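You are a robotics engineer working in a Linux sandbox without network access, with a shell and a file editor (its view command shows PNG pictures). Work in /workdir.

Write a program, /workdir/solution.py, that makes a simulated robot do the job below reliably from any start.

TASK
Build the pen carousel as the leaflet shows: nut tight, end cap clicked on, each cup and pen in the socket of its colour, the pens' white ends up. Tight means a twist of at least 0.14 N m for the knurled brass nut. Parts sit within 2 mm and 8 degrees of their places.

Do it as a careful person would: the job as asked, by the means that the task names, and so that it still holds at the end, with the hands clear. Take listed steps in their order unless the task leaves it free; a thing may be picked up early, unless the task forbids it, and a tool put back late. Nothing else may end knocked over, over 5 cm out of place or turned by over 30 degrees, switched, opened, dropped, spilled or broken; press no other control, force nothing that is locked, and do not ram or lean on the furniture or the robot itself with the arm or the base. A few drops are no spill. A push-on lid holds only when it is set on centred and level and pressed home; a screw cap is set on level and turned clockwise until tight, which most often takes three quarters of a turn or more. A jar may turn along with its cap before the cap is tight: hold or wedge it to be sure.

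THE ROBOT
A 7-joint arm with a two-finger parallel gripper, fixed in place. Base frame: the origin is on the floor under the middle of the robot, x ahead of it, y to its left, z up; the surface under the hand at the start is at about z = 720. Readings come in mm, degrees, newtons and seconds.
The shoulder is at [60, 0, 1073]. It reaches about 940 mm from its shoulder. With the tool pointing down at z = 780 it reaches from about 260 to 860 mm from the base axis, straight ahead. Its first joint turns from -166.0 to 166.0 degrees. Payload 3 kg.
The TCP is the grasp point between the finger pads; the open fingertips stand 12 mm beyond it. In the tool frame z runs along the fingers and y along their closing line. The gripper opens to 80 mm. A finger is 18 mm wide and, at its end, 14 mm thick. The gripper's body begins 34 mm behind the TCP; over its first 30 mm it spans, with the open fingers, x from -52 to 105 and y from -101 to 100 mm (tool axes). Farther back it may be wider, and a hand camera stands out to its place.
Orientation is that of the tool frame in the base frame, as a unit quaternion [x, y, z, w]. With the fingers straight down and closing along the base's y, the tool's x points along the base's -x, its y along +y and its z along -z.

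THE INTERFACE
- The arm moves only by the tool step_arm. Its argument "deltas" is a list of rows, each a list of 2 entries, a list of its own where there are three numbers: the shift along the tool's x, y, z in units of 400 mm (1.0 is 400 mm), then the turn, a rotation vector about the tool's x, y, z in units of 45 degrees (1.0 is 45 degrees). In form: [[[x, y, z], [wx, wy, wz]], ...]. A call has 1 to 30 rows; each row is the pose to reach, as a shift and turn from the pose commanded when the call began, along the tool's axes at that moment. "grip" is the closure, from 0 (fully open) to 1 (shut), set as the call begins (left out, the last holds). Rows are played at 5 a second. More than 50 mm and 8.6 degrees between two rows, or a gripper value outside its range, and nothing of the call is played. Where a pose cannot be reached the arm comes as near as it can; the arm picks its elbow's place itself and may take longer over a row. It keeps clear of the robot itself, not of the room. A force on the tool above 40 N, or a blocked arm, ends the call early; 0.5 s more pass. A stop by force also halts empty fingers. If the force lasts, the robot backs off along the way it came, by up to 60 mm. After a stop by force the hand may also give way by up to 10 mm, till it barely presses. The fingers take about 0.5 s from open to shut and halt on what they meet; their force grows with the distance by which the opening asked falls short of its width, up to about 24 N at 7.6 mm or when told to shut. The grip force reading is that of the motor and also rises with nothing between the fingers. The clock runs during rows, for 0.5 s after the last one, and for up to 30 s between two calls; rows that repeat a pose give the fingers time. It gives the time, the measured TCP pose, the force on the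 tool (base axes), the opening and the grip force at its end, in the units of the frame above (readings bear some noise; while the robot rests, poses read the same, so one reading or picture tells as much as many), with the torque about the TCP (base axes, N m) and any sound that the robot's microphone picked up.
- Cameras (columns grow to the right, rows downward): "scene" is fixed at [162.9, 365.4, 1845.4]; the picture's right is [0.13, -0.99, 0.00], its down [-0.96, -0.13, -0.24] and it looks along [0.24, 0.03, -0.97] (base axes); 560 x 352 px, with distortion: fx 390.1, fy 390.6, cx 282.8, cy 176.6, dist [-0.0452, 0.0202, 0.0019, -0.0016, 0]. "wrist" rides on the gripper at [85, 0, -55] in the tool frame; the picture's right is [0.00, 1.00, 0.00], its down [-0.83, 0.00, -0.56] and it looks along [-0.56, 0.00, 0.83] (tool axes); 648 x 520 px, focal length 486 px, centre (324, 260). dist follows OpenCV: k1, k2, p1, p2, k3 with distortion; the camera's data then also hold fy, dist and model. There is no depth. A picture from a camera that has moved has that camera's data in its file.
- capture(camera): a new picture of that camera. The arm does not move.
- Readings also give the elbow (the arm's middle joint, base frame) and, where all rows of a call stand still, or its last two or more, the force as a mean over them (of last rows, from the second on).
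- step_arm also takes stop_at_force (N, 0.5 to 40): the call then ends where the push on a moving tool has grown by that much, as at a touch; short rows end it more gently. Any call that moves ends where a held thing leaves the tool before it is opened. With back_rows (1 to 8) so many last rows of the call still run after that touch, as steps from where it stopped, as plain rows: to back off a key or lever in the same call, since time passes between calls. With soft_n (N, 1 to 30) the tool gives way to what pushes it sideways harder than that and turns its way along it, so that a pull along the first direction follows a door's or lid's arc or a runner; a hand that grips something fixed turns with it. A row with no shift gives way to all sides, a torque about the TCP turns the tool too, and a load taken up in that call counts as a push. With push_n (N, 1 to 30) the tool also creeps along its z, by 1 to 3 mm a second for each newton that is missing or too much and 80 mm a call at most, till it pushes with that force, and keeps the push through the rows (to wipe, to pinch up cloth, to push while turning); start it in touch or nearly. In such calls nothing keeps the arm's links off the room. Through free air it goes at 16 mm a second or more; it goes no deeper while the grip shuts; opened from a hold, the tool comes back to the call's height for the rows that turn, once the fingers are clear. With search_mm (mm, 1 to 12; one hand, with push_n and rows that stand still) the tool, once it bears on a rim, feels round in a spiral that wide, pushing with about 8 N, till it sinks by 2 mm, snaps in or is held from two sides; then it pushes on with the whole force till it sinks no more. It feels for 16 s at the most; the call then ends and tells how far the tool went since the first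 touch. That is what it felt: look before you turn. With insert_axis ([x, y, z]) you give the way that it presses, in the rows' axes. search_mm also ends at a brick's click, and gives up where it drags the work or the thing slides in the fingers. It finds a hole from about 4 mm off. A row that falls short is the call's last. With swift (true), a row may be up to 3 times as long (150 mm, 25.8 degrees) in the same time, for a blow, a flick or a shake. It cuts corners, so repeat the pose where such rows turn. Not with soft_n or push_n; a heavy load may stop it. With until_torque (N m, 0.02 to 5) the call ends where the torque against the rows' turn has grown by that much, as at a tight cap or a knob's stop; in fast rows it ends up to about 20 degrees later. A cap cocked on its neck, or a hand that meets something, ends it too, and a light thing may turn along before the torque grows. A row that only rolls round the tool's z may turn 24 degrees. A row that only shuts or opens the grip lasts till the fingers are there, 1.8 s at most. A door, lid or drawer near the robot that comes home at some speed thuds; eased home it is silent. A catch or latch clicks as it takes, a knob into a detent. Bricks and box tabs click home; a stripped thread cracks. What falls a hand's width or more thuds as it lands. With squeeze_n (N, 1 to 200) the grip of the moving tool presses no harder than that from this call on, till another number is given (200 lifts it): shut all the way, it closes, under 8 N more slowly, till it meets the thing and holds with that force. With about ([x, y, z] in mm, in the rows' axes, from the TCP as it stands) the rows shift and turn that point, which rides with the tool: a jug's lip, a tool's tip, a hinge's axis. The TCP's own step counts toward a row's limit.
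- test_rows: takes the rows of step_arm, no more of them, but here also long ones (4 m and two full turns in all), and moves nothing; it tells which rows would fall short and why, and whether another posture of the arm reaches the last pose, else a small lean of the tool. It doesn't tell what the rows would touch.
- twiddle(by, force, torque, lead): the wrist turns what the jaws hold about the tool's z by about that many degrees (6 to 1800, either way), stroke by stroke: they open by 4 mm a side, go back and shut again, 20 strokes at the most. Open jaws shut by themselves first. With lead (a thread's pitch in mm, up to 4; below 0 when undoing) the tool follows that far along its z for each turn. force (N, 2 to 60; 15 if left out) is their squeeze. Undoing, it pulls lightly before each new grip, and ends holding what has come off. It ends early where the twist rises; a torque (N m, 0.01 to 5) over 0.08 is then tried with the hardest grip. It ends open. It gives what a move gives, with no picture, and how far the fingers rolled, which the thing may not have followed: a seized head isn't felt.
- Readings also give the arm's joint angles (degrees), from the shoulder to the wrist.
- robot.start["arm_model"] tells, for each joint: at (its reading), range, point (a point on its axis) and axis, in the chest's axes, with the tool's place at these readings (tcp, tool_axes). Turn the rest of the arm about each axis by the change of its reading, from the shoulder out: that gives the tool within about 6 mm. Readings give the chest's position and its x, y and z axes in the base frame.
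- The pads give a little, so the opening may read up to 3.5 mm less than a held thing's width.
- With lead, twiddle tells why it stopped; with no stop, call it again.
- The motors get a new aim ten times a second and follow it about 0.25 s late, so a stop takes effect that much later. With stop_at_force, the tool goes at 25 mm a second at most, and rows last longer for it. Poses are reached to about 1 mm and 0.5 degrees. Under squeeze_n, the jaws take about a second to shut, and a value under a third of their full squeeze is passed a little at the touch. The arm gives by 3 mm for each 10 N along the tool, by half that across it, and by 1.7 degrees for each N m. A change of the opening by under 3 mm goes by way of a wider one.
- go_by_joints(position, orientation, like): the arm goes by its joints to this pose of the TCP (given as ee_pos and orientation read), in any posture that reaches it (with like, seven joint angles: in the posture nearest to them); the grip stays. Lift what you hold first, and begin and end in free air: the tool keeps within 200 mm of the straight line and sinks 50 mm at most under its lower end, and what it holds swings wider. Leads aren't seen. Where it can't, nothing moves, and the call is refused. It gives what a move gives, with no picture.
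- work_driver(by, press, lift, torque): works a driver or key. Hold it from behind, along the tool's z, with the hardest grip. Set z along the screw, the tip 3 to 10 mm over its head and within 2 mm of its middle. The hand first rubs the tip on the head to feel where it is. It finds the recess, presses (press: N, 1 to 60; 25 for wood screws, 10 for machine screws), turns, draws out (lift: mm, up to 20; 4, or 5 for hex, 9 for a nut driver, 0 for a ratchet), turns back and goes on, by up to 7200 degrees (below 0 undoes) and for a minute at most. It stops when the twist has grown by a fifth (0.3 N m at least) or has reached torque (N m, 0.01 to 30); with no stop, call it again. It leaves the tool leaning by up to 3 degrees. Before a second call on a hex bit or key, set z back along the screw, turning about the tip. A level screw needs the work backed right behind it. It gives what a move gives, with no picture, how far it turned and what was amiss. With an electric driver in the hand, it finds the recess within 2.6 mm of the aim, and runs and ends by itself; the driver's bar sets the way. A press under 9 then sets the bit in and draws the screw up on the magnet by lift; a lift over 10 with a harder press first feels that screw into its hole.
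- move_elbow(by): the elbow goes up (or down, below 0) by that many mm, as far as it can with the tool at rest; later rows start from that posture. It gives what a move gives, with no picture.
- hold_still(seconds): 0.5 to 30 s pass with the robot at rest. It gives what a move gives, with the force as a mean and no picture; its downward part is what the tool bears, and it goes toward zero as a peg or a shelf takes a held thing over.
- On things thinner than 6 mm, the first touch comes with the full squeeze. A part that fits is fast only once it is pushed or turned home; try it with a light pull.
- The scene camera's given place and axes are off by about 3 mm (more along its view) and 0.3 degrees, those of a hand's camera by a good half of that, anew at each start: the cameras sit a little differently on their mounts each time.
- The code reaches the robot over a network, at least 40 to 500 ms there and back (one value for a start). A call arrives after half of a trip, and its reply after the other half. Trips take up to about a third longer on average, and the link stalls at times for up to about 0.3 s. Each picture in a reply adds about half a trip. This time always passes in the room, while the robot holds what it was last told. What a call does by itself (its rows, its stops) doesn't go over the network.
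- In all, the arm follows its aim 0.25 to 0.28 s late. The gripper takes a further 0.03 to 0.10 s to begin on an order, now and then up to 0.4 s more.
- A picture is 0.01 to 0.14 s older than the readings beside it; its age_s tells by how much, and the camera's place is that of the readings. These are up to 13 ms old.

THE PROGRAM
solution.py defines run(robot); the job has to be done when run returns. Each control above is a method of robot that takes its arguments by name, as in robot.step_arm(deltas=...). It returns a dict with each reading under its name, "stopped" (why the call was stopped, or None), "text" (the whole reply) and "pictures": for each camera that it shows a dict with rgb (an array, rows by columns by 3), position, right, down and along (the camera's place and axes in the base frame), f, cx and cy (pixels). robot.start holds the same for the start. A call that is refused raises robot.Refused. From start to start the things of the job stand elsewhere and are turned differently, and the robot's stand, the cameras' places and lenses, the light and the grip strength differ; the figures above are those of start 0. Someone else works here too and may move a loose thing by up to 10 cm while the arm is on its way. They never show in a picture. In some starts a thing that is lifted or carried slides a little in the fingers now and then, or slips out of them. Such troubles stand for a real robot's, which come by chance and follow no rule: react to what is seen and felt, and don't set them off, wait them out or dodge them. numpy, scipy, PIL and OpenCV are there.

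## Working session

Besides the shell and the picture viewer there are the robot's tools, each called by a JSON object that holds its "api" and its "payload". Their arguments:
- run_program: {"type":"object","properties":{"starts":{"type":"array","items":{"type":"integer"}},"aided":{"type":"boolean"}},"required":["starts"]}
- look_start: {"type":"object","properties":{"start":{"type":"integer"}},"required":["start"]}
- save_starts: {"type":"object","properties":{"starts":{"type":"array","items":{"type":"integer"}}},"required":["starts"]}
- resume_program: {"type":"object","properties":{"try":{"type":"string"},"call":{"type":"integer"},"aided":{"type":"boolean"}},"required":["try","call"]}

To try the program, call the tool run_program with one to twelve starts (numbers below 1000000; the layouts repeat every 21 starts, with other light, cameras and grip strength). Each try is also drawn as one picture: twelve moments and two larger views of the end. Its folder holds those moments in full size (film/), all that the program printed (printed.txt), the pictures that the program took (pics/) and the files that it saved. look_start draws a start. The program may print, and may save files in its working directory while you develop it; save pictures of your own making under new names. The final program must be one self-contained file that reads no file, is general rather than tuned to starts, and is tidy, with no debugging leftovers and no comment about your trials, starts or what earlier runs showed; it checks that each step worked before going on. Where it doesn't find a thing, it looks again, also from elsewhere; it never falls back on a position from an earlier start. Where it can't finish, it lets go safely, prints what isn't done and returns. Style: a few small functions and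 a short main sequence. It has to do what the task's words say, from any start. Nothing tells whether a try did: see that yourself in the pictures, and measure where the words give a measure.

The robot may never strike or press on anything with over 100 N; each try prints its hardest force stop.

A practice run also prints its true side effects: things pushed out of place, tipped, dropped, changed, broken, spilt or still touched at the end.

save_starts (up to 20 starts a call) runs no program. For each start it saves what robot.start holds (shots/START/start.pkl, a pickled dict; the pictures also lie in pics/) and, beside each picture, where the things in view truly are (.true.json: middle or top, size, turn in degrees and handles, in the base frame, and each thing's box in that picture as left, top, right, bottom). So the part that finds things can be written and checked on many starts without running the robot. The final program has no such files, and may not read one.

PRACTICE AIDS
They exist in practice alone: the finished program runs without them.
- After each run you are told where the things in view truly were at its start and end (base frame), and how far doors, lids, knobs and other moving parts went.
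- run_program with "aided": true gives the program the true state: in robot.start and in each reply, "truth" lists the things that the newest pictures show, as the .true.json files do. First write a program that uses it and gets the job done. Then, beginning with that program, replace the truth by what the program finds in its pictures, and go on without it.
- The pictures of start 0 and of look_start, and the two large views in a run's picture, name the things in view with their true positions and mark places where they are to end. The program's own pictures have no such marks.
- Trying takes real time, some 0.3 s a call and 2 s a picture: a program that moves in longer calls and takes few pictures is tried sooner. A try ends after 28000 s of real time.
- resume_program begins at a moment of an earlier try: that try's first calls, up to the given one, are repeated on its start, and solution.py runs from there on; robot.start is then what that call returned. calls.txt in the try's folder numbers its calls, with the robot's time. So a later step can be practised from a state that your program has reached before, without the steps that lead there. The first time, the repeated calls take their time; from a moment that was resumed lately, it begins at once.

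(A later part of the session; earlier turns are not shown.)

View /workdir/v/a.png

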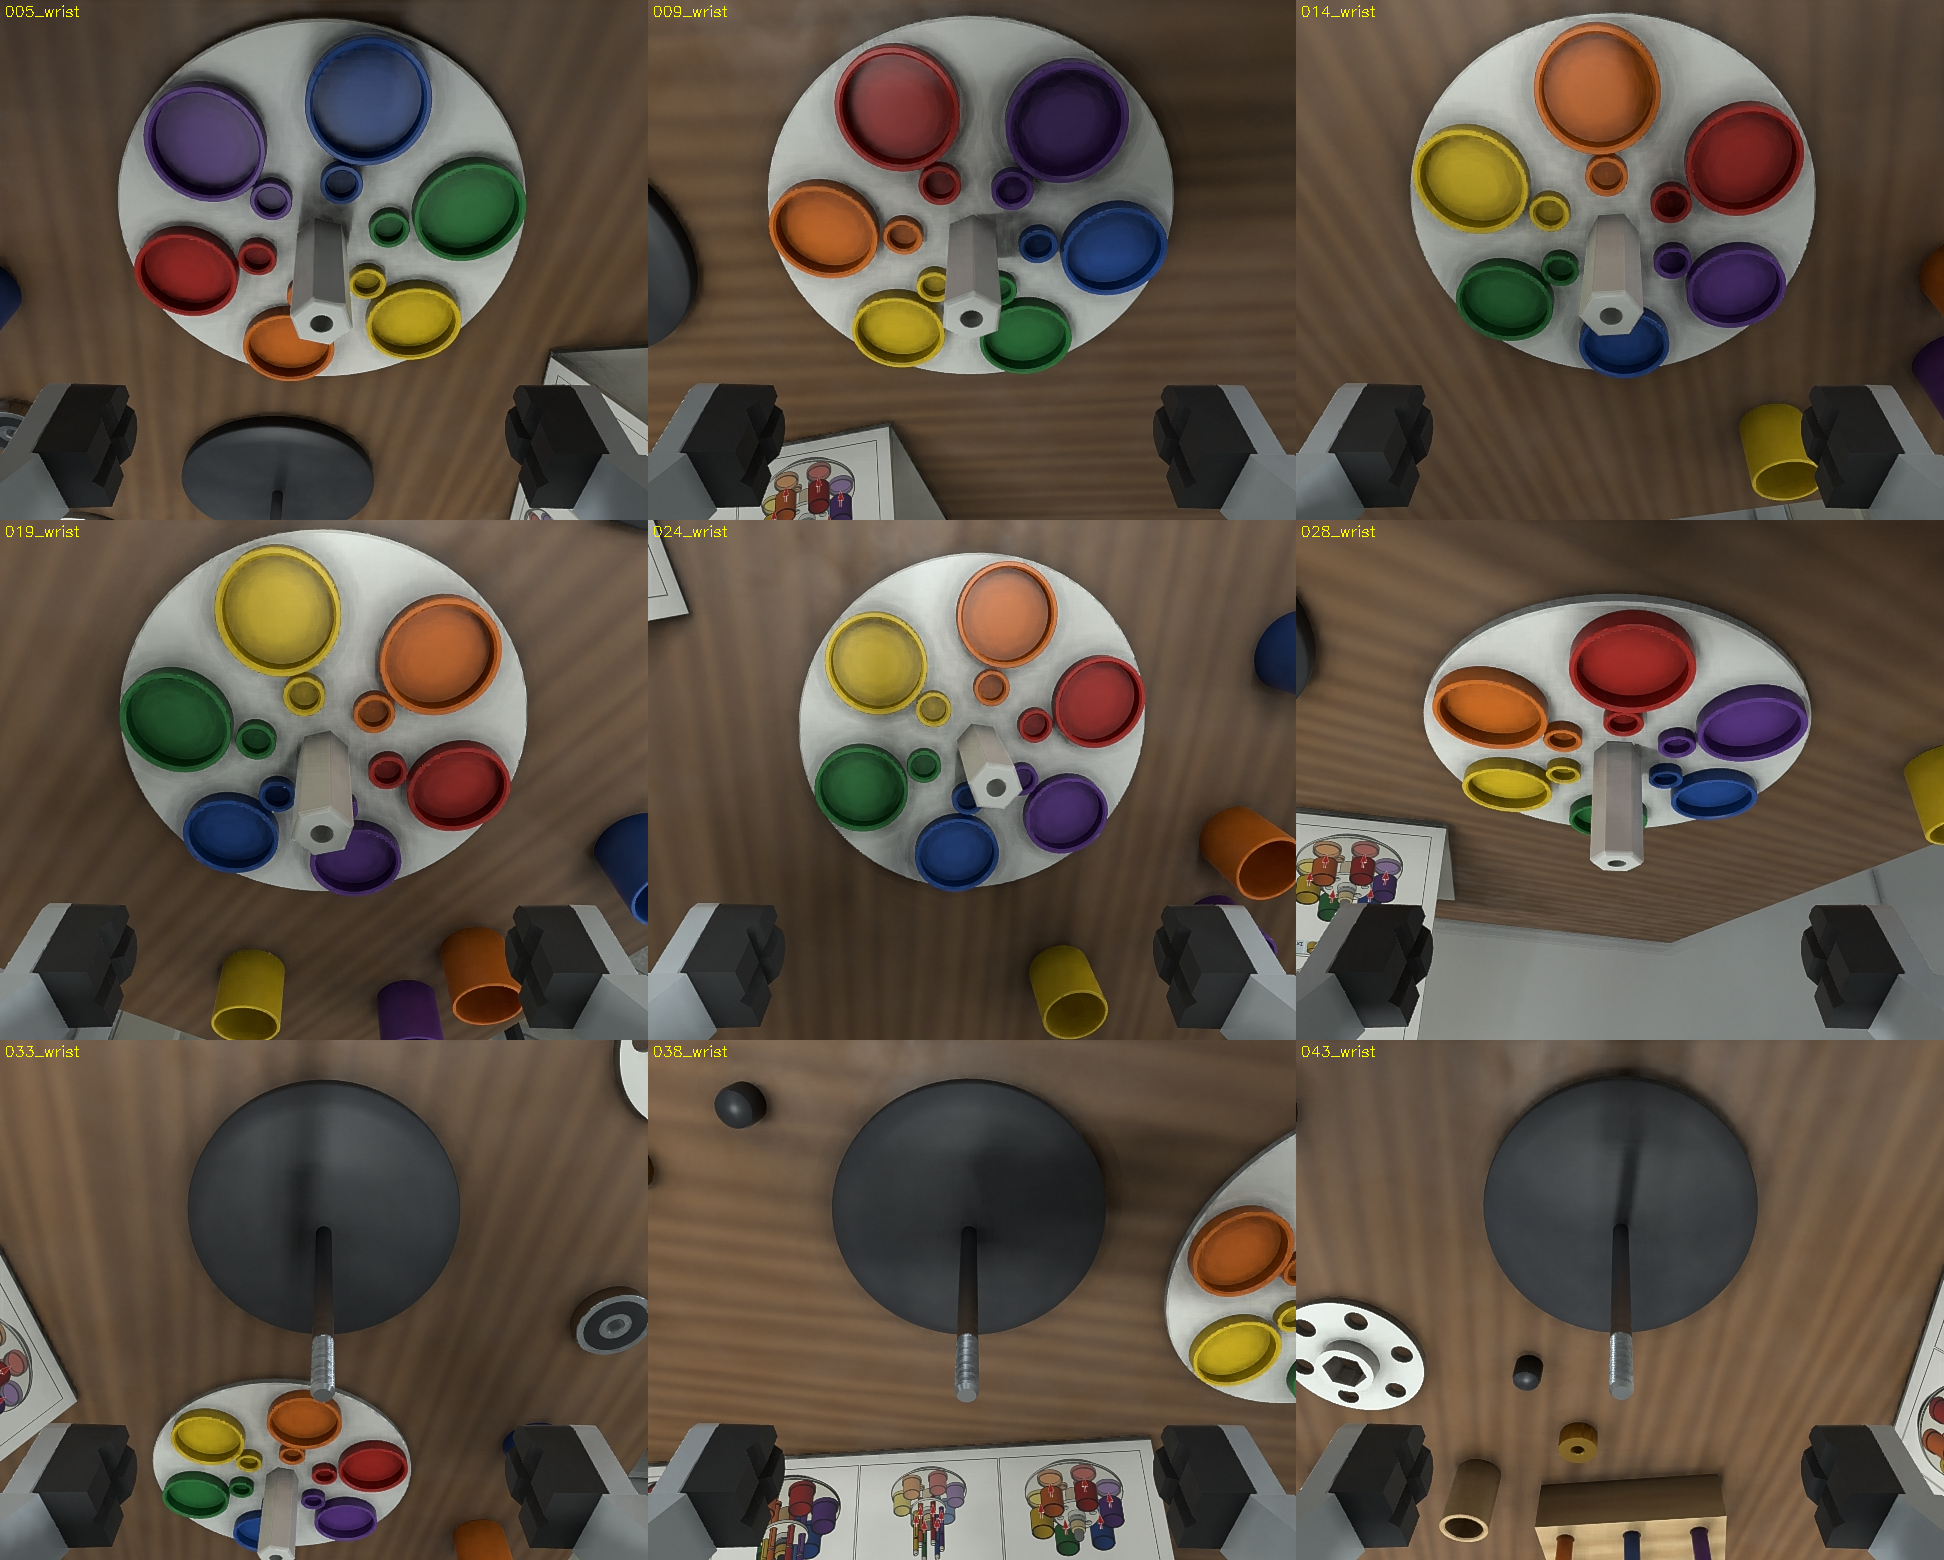

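View /workdir/v/b.png

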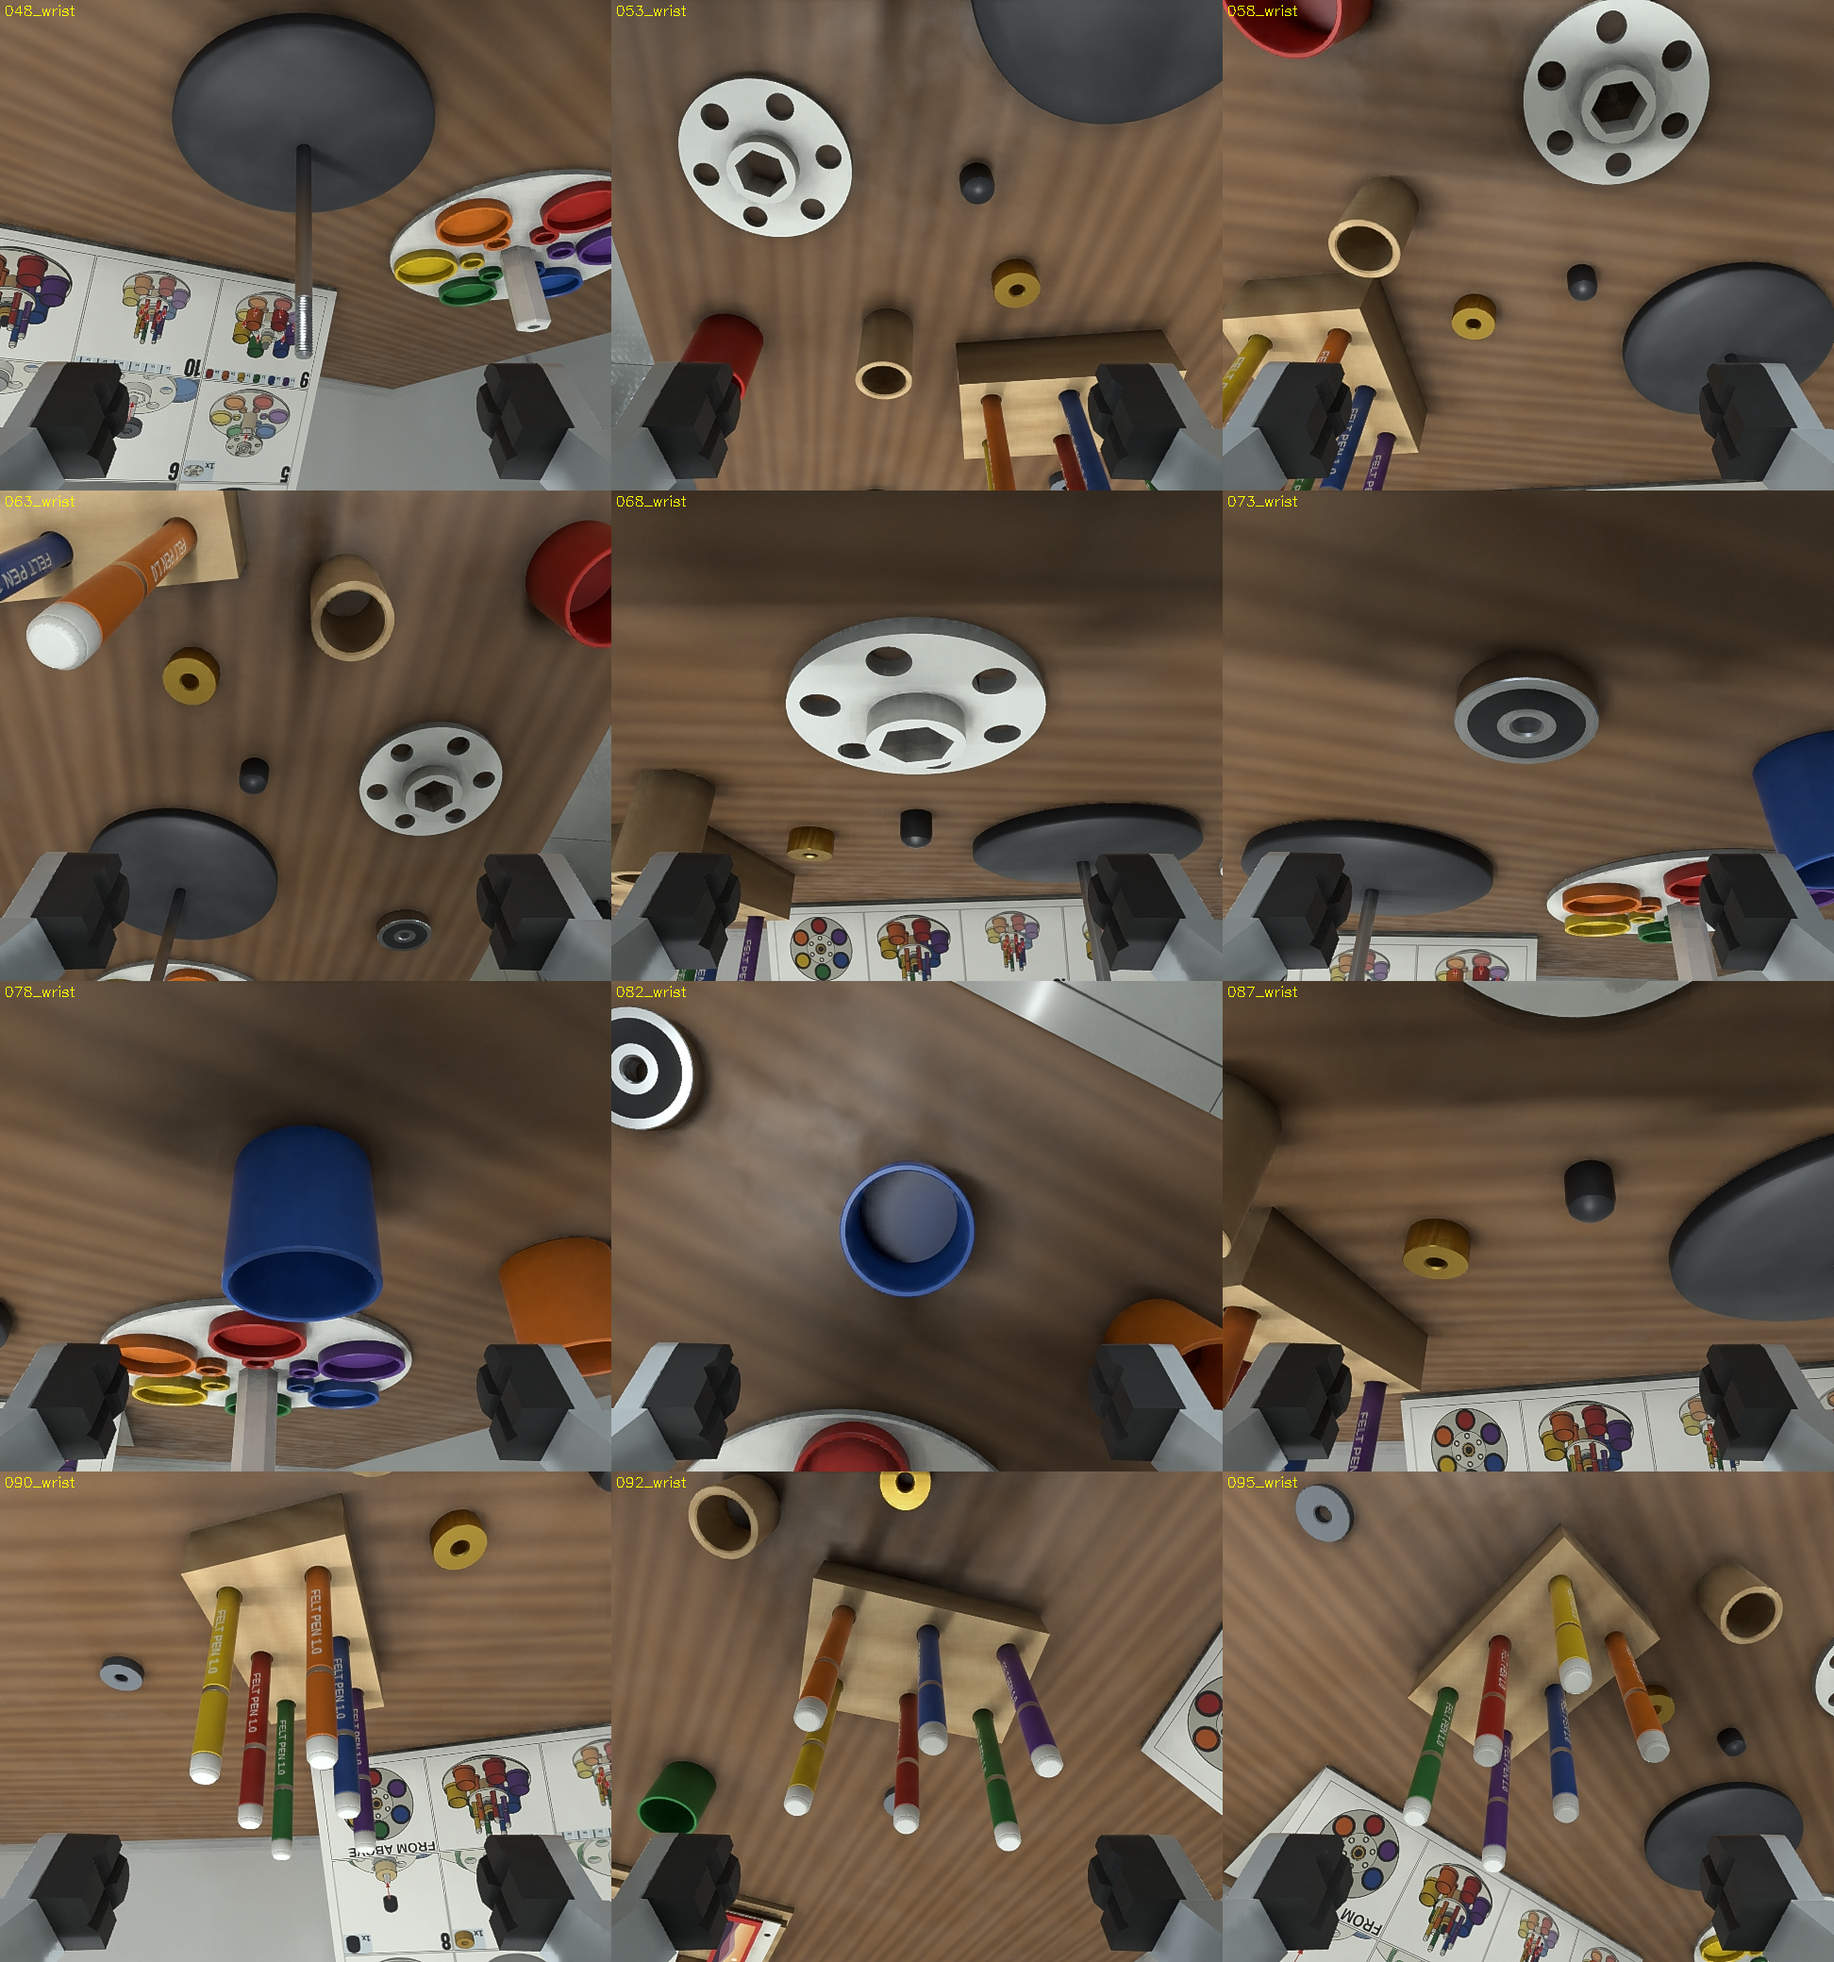

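```bash
cd /workdir/dev; cat > meas.py <<'E'
import numpy as np, cv2, json, glob
from scipy.spatial.transform import Rotation as Rot
from scipy.optimize import least_squares
class V:
    def __init__(s,f):
        s.name=f; c=json.load(open(f[:-4]+'.json')); s.bgr=cv2.imread(f)
        s.img=cv2.GaussianBlur(s.bgr.astype(np.float32),(0,0),.7)
        s.o0=np.array(c['position']); A=np.array([c['right'],c['down'],c['along']]); u,_,vt=np.linalg.svd(A); s.A0=u@vt; s.f0=c['f']; s.c=np.array([c['cx'],c['cy']]); s.set(np.zeros(7))
    def set(s,e):
        s.o=s.o0+s.A0.T@e[:3]; s.A=Rot.from_rotvec(e[3:6],degrees=True).as_matrix()@s.A0; s.f=s.f0*(1+e[6]/100)
    def proj(s,P):
        q=(P-s.o)@s.A.T; return s.f*q[:,:2]/np.maximum(q[:,2:],1)+s.c
def circ(x,y,z,r,n=48):
    a=np.arange(n)*2*np.pi/n; c,s=np.cos(a),np.sin(a)
    return np.c_[x+r*c,y+r*s,z+0*a],np.c_[-s,c,0*a]
def side(x,y,r,z0,z1,o,n=8):
    d=np.hypot(o[0]-x,o[1]-y); a0=np.arctan2(o[1]-y,o[0]-x); da=np.arccos(min(r/d,1)); z=np.linspace(z0,z1,n)
    P=np.vstack([np.c_[x+r*np.cos(a0+s*da)+0*z,y+r*np.sin(a0+s*da)+0*z,z] for s in(-1,1)]); return P,np.tile([0,0,1.],(len(P),1))
def dome(x,y,r,z0,h,o,n=24):
    c=np.array([x,y,z0]); S=np.array([r,r,h]); q=(o-c)/S; d=np.linalg.norm(q); w=q/d; u=np.cross(w,[0,0,1.]); u/=np.linalg.norm(u); v=np.cross(u,w)
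    a=np.linspace(0.05,np.pi-.05,n)[:,None]; P=w/d+np.sqrt(1-1/d/d)*(u*np.cos(a)+v*np.sin(a)); T=-u*np.sin(a)+v*np.cos(a)
    return c+P*S,T*S
def hexa(x,y,z,ap,yaw,n=5):
    P=[];T=[]
    for k in range(6):
        a=np.radians(yaw+60*k); nn=np.array([np.cos(a),np.sin(a),0]); t=np.array([-nn[1],nn[0],0])
        for s in np.linspace(-.4,.4,n): P.append([x,y,z]+nn*ap+t*s*ap); T.append(t)
    return np.array(P),np.array(T)
def hidden(P,o,solids):
    h=np.zeros(len(P),bool); d=o-P
    for x,y,r,z0,z1 in solids:
        t0=np.clip((z0+.3-P[:,2])/d[:,2],0,1); t1=np.clip((z1-.3-P[:,2])/d[:,2],0,1); w=P[:,:2]-[x,y]
        t=np.clip(-(w*d[:,:2]).sum(1)/(d[:,:2]**2).sum(1),t0,t1)
        h|=(t1>t0)&(np.linalg.norm(w+t[:,None]*d[:,:2],axis=1)<r-.15)
    return h
def edges(v,P,T,R):
    uv=v.proj(P); t=v.proj(P+.1*T)-uv; t/=np.linalg.norm(t,axis=1,keepdims=True)+1e-9; n=np.c_[t[:,1],-t[:,0]]
    s=np.arange(-R-1,R+1.01,.25); pr=0
    for k in(-1,0,1):
        m=(uv[:,None]+s[None,:,None]*n[:,None]+k*t[:,None]).astype(np.float32); pr=pr+cv2.remap(v.img,m[...,0],m[...,1],cv2.INTER_CUBIC)/3
    g=np.linalg.norm(pr[:,4:]-pr[:,:-4],axis=2); s=s[2:-2]
    pk=(g[:,1:-1]>=g[:,:-2])&(g[:,1:-1]>g[:,2:]); sc=pk*g[:,1:-1]*np.exp(-.5*(s[1:-1]/R)**2); i=sc.argmax(1)+1; j=np.arange(len(P))
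    a,b,c=g[j,i-1],g[j,i],g[j,i+1]; off=s[i]+.25*.5*(a-c)/np.minimum(a-2*b+c,-1e-6)
    ok=(sc.max(1)>5)&(uv[:,0]>6)&(uv[:,0]<642)&(uv[:,1]>6)&(uv[:,1]<514)&~((uv[:,1]>378)&(abs(uv[:,0]-322)>178))
    return uv+off[:,None]*n,n,ok
def fit(views,model,p,free,cam,freecam=False,Rs=(5,3,2,1.5,1.5)):
    p=dict(p)
    for R in Rs:
        obs=[]
        for v in views:
            v.set(cam); P,T,sol=model(p,v.o); q,n,ok=edges(v,P,T,R); ok&=~hidden(P,v.o,sol); obs.append((q,n,ok))
        def res(x):
            pp=dict(p,**dict(zip(free,x))); e=x[len(free):] if freecam else cam; out=[]
            for v,(q,n,ok) in zip(views,obs):
                v.set(e); out.append(((v.proj(model(pp,v.o)[0])-q)*n).sum(1)[ok])
            return np.concatenate(out)
        x=np.r_[[p[k] for k in free],cam if freecam else []]
        s=least_squares(res,x,loss='cauchy',f_scale=R/4,max_nfev=12); p.update(zip(free,s.x))
        if freecam: cam=s.x[len(free):]
    print({k:round(float(p[k]),2) for k in free},'cam',np.round(cam,3),'mad',np.median(abs(s.fun)).round(3),len(s.fun))
    return p,cam
def draw(views,model,p,cam,out,Z=3):
    tiles=[]
    for v in views:
        v.set(cam); P,T,sol=model(p,v.o); uv=v.proj(P)[~hidden(P,v.o,sol)]
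        c=(uv.min(0)+uv.max(0))/2; h=np.ptp(uv,axis=0).max()/2+10; k=300/h
        M=np.array([[k,0,300-k*c[0]],[0,k,300-k*c[1]]]); im=cv2.warpAffine(v.bgr,M,(600,600),flags=cv2.INTER_CUBIC)
        for q in uv: cv2.circle(im,tuple(np.round((k*(q-c)+300)*16).astype(int)),16,(0,255,0),-1,cv2.LINE_AA,4)
        tiles.append(im)
    cv2.imwrite(out,np.hstack(tiles)); return np.hstack(tiles)
def cat(L,sol): return np.vstack([l[0] for l in L]),np.vstack([l[1] for l in L]),sol
def W(*n,run='004_start0'): return [V(f'/workdir/runs/{run}/pics/{i:03d}_wrist.png') for i in n]
E
cat > m1.py <<'E'
from meas import *
def tt(p,o):
    x,y=p['x'],p['y']; L=[circ(x,y,720+p['zp'],p['R'],120),circ(x,y,720+p['H'],p['bore'],20),hexa(x,y,720+p['H'],p['ap'],p['yaw']+p['hy'])]; sol=[(x,y,14,720,788)]
    for k in range(6):
        a=np.radians(p['yaw']+60*k); c,s=np.cos(a),np.sin(a)
        L+=[circ(x+p['rc']*c,y+p['rc']*s,720+p['zc'],p[r],36) for r in('co','ci')]+[circ(x+p['rp']*c,y+p['rp']*s,720+p['zs'],p[r],14) for r in('po','pi')]
        sol.append((x+p['rc']*c,y+p['rc']*s,p['co'],720,720+p['zc']))
    return cat(L,sol)
p=dict(x=272,y=718,zp=5,R=98.5,H=68,bore=4.8,ap=11,yaw=-25+90,hy=0,rc=70,zc=13,co=25.5,ci=23,rp=34,zs=11,po=8.8,pi=6.5)
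vs=W(5,9,14,19,24,28)
cam=np.zeros(7)
p,cam=fit(vs,tt,p,list(p),cam,True,(6,4,3,2,2,1.5,1.5))
draw(vs[:3],tt,p,cam,'../v/a.png')
E
time python3 m1.py
```

```text
{'x': 273.02, 'y': 717.93, 'zp': 4.33, 'R': 97.77, 'H': -997901452.93, 'bore': 2124494523.15, 'ap': 2767604216.72, 'yaw': 64.99, 'hy': -880330481.75, 'rc': 69.9, 'zc': 12.84, 'co': 25.35, 'ci': 25.35, 'rp': 32.6, 'zs': 12.84, 'po': 8.3, 'pi': 8.29} cam [ 0.368  2.192  1.619  0.118 -0.125  0.159 -0.125] mad 0.277 3826
real	0m47.048s
user	0m43.058s
sys	0m0.629s
```

View /workdir/v/a.png

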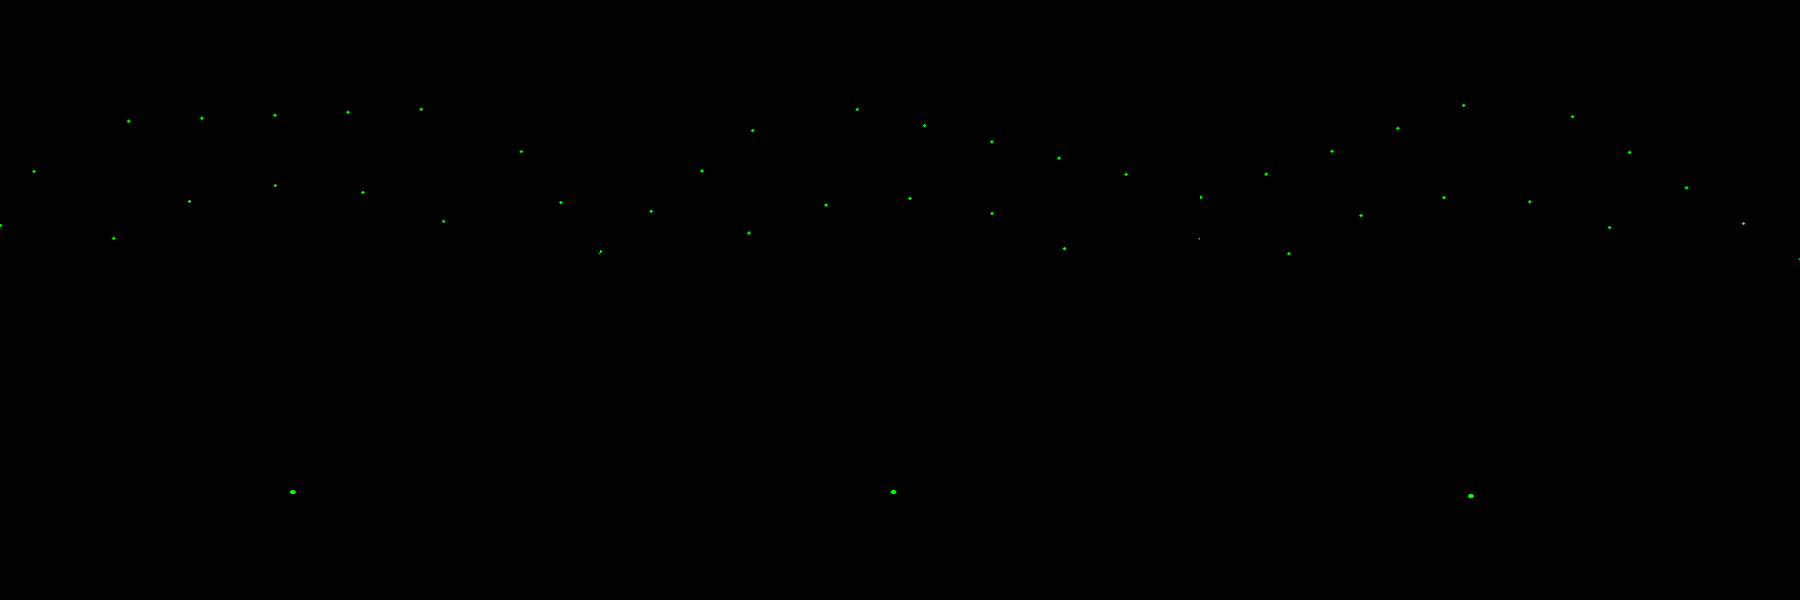

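```bash
cd /workdir/dev; export OMP_NUM_THREADS=1; python3 - <<'E'
s=open('meas.py').read()
s=s.replace("            return np.concatenate(out)","            return np.concatenate(out+[(x-x0)*.05])").replace("        s=least_squares(res,x,","        x0=x.copy(); s=least_squares(res,x,").replace("max_nfev=12","max_nfev=5,x_scale='jac'")
open('meas.py','w').write(s)
E
cat > m1.py <<'E'
from meas import *
def tt(p,o):
    x,y=p['x'],p['y']; L=[circ(x,y,720+p['zp'],p['R'],120),circ(x,y,720+p['H'],p['bore'],20),hexa(x,y,720+p['H'],p['ap'],p['yaw']+p['hy'])]; sol=[(x,y,13,720,783)]
    for k in range(6):
        a=np.radians(p['yaw']+60*k); c,s=np.cos(a),np.sin(a)
        L+=[circ(x+p['rc']*c,y+p['rc']*s,720+p['zc'],p[r],36) for r in('co','ci')]+[circ(x+p['rp']*c,y+p['rp']*s,720+p['zs'],p[r],14) for r in('po','pi')]
        sol.append((x+p['rc']*c,y+p['rc']*s,p['co'],720,720+p['zc']))
    return cat(L,sol)
if __name__=='__main__':
    p=dict(x=272.5,y=718,zp=5,R=98,H=68,bore=4.8,ap=11,yaw=-25+90,hy=0,rc=70,zc=13,co=25.5,ci=23,rp=32.6,zs=12.5,po=8.3,pi=6.)
    vs=W(5,9,14,19,24,28)
    cam=np.array([ 0.368,  2.192,  1.619,  0.118, -0.125,  0.159, 0])
    p,cam=fit(vs,tt,p,list(p),cam,True,(2,2,1.5,1.5,1.5))
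    a=draw(vs[:3],tt,p,cam,'../v/a.png');b=draw(vs[3:],tt,p,cam,'../v/a.png'); cv2.imwrite('../v/a.png',np.vstack([a,b]))
E
time python3 m1.py
```

```text
{'x': 273.02, 'y': 717.95, 'zp': 4.29, 'R': 97.87, 'H': 66.98, 'bore': 4.38, 'ap': 10.18, 'yaw': 65.09, 'hy': -0.92, 'rc': 69.96, 'zc': 12.99, 'co': 25.34, 'ci': 23.38, 'rp': 32.64, 'zs': 12.61, 'po': 8.29, 'pi': 5.48} cam [ 0.188  2.061  1.698  0.14  -0.172  0.238 -0.255] mad 0.289 3864
real	0m16.281s
user	0m15.232s
sys	0m0.258s
```

View /workdir/v/a.png

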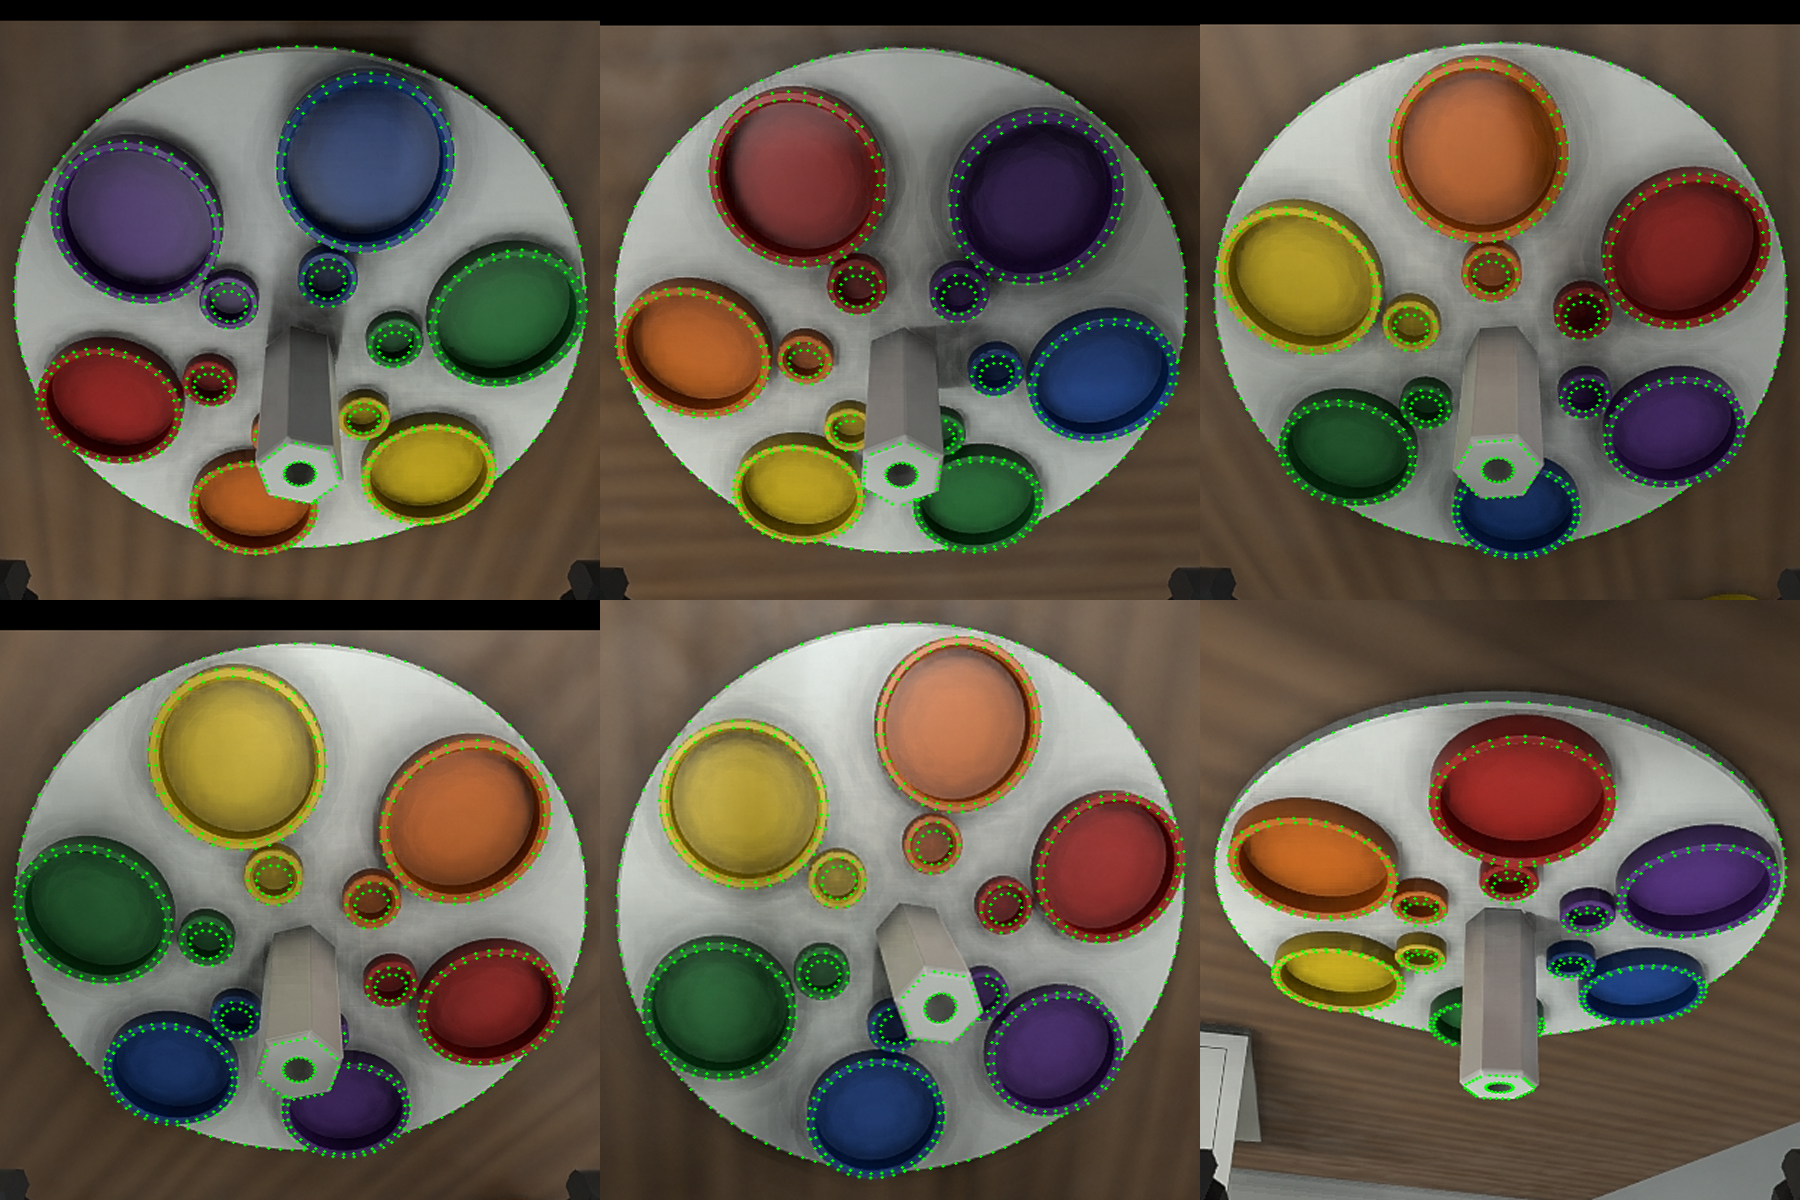

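```bash
cd /workdir/dev; export OMP_NUM_THREADS=1; cat > m2.py <<'E'
from meas import *
from m1 import tt
cam=np.array([ 0.368,  2.192,  1.619,  0.118, -0.125,  0.159, 0])
cam=np.array([ 0.188,  2.061,  1.698,  0.14,  -0.172,  0.238, -0.255])
p={'x': 273.02, 'y': 717.95, 'zp': 4.29, 'R': 97.87, 'H': 66.98, 'bore': 4.38, 'ap': 10.18, 'yaw': 65.09, 'hy': -0.92, 'rc': 69.96, 'zc': 12.99, 'co': 25.34, 'ci': 23.38, 'rp': 32.64, 'zs': 12.61, 'po': 8.29, 'pi': 5.48}
for v in W(5,9,14,19,24,28): fit([v],tt,p,['x','y','yaw'],cam,False,(2,1.5))
T=[]
def foot(p,o):
    x,y=p['x'],p['y']; return cat([circ(x,y,720+p['h'],p['R'],90),side(x,y,p['r'],735,815,o,20),side(x,y,p['r2'],822,845,o,8),circ(x,y,720+p['H'],p['r3'],16)],[(x,y,4,720,846)])
vs=W(33,38,43,48); q,_=fit(vs,foot,dict(x=414.5,y=559,h=8,R=70,r=4,r2=4,H=128,r3=3.5),['x','y','h','R','r','r2','H','r3'],cam,Rs=(3,2,1.5)); T.append(draw(vs[1:],foot,q,cam,'../v/a.png'))
def ring(p,o):
    x,y=p['x'],p['y']; L=[circ(x,y,720+p['h'],p['R'],60),circ(x,y,720+p['H'],p['r'],30),hexa(x,y,720+p['H'],p['ap'],p['yaw']+p['hy'])]
    for k in range(6):
        a=np.radians(p['yaw']+60*k); L.append(circ(x+p['rp']*np.cos(a),y+p['rp']*np.sin(a),720+p['h'],p['ph'],16))
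    return cat(L,[(x,y,p['r'],720,720+p['H'])])
vs=W(53,58,63,68)+W(56,run='003_start0'); p=dict(x=378.5,y=369,h=5,R=43.8,H=16,r=16,ap=11.3,yaw=-91+90,hy=0,rp=32.6,ph=6.3); q,_=fit(vs,ring,p,list(p),cam,Rs=(3,2,1.5)); T.append(draw(vs[1:4],ring,q,cam,'../v/a.png'))
def tube(p,o):
    x,y=p['x'],p['y']; L=[circ(x,y,720+p['H'],p[k],36) for k in p if k[0]=='r']+[side(x,y,p['r0'],722,718+p['H'],o)]
    return cat(L,[])
for vs,p in ((W(53,58,63,92),dict(x=508.5,y=337,H=46,r0=17,r1=13.5)),(W(73,82,33)+W(47,run='003_start0'),dict(x=257.5,y=467,H=10,r0=22,r1=18,r2=9,r3=4.5)),
   (W(87,63,58,53,90),dict(x=528,y=430,H=13,r0=14,r1=4.3)),(W(78,82)+W(47,run='003_start0'),dict(x=180.5,y=554,H=42,r0=22,r1=20)),(W(90,95)+W(70,run='003_start0'),dict(x=753,y=334,H=9,r0=15,r1=4.5))):
    q,_=fit(vs,tube,p,['x','y'],cam,Rs=(8,4,));q,_=fit(vs,tube,q,list(p),cam,Rs=(3,2,1.5)); T.append(draw(vs[:3],tube,q,cam,'../v/a.png'))
def cap(p,o):
    x,y=p['x'],p['y']; return cat([circ(x,y,720,p['r'],24),side(x,y,p['r'],721,719+p['h'],o,5),dome(x,y,p['r'],720+p['h'],p['d'],o)],[(x,y,p['r'],719,720+p['h']+3)])
vs=W(87,68,53,58,63,38); p=dict(x=454,y=452,r=9,h=15,d=7); q,_=fit(vs,cap,p,['x','y'],cam,Rs=(8,4,));q,_=fit(vs,cap,q,list(p),cam,Rs=(3,2,1.5)); T.append(draw(vs[:3],cap,q,cam,'../v/a.png'))
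cv2.imwrite('../v/a.png',cv2.resize(np.hstack([np.vstack(T[:4]),np.vstack(T[4:])]),None,fx=.53,fy=.53,interpolation=cv2.INTER_AREA))
E
time python3 m2.py | sed 's/cam \[.*\]//'
```

```text
{'x': 273.09, 'y': 717.86, 'yaw': 65.07}  mad 0.243 667
{'x': 272.87, 'y': 717.93, 'yaw': 65.12}  mad 0.237 654
{'x': 272.89, 'y': 717.99, 'yaw': 65.08}  mad 0.244 627
{'x': 273.11, 'y': 717.98, 'yaw': 65.09}  mad 0.238 637
{'x': 273.04, 'y': 717.99, 'yaw': 65.07}  mad 0.205 663
{'x': 273.16, 'y': 717.92, 'yaw': 65.09}  mad 0.355 611
{'x': 414.88, 'y': 558.91, 'h': 8.08, 'R': 69.55, 'r': 3.91, 'r2': 3.83, 'H': 127.12, 'r3': 2.96}  mad 0.222 561
{'x': 378.5, 'y': 369.34, 'h': 5.21, 'R': 44.0, 'H': 15.16, 'r': 16.99, 'ap': 11.31, 'yaw': -0.98, 'hy': 0.11, 'rp': 32.96, 'ph': 6.62}  mad 0.162 1063
{'x': 508.47, 'y': 337.43}  mad 0.982 351
{'x': 508.48, 'y': 337.41, 'H': 44.69, 'r0': 16.93, 'r1': 13.08}  mad 0.247 354
{'x': 257.2, 'y': 466.97}  mad 0.958 575
{'x': 257.63, 'y': 467.47, 'H': 9.18, 'r0': 21.66, 'r1': 17.85, 'r2': 9.02, 'r3': 5.19}  mad 0.323 566
{'x': 525.71, 'y': 426.23}  mad 0.808 442
{'x': 526.03, 'y': 426.38, 'H': 13.02, 'r0': 13.64, 'r1': 5.01}  mad 0.213 434
{'x': 180.89, 'y': 553.77}  mad 0.984 245
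{'x': 181.01, 'y': 553.92, 'H': 41.18, 'r0': 21.59, 'r1': 20.06}  mad 0.351 241
{'x': 753.32, 'y': 333.97}  mad 0.304 266
{'x': 753.49, 'y': 334.08, 'H': 8.69, 'r0': 14.75, 'r1': 4.45}  mad 0.278 269
{'x': 455.59, 'y': 447.74}  mad 0.41 173
{'x': 455.61, 'y': 447.68, 'r': 8.96, 'h': 16.63, 'd': 4.64}  mad 0.339 152
real	0m9.998s
user	0m9.227s
sys	0m0.597s
```

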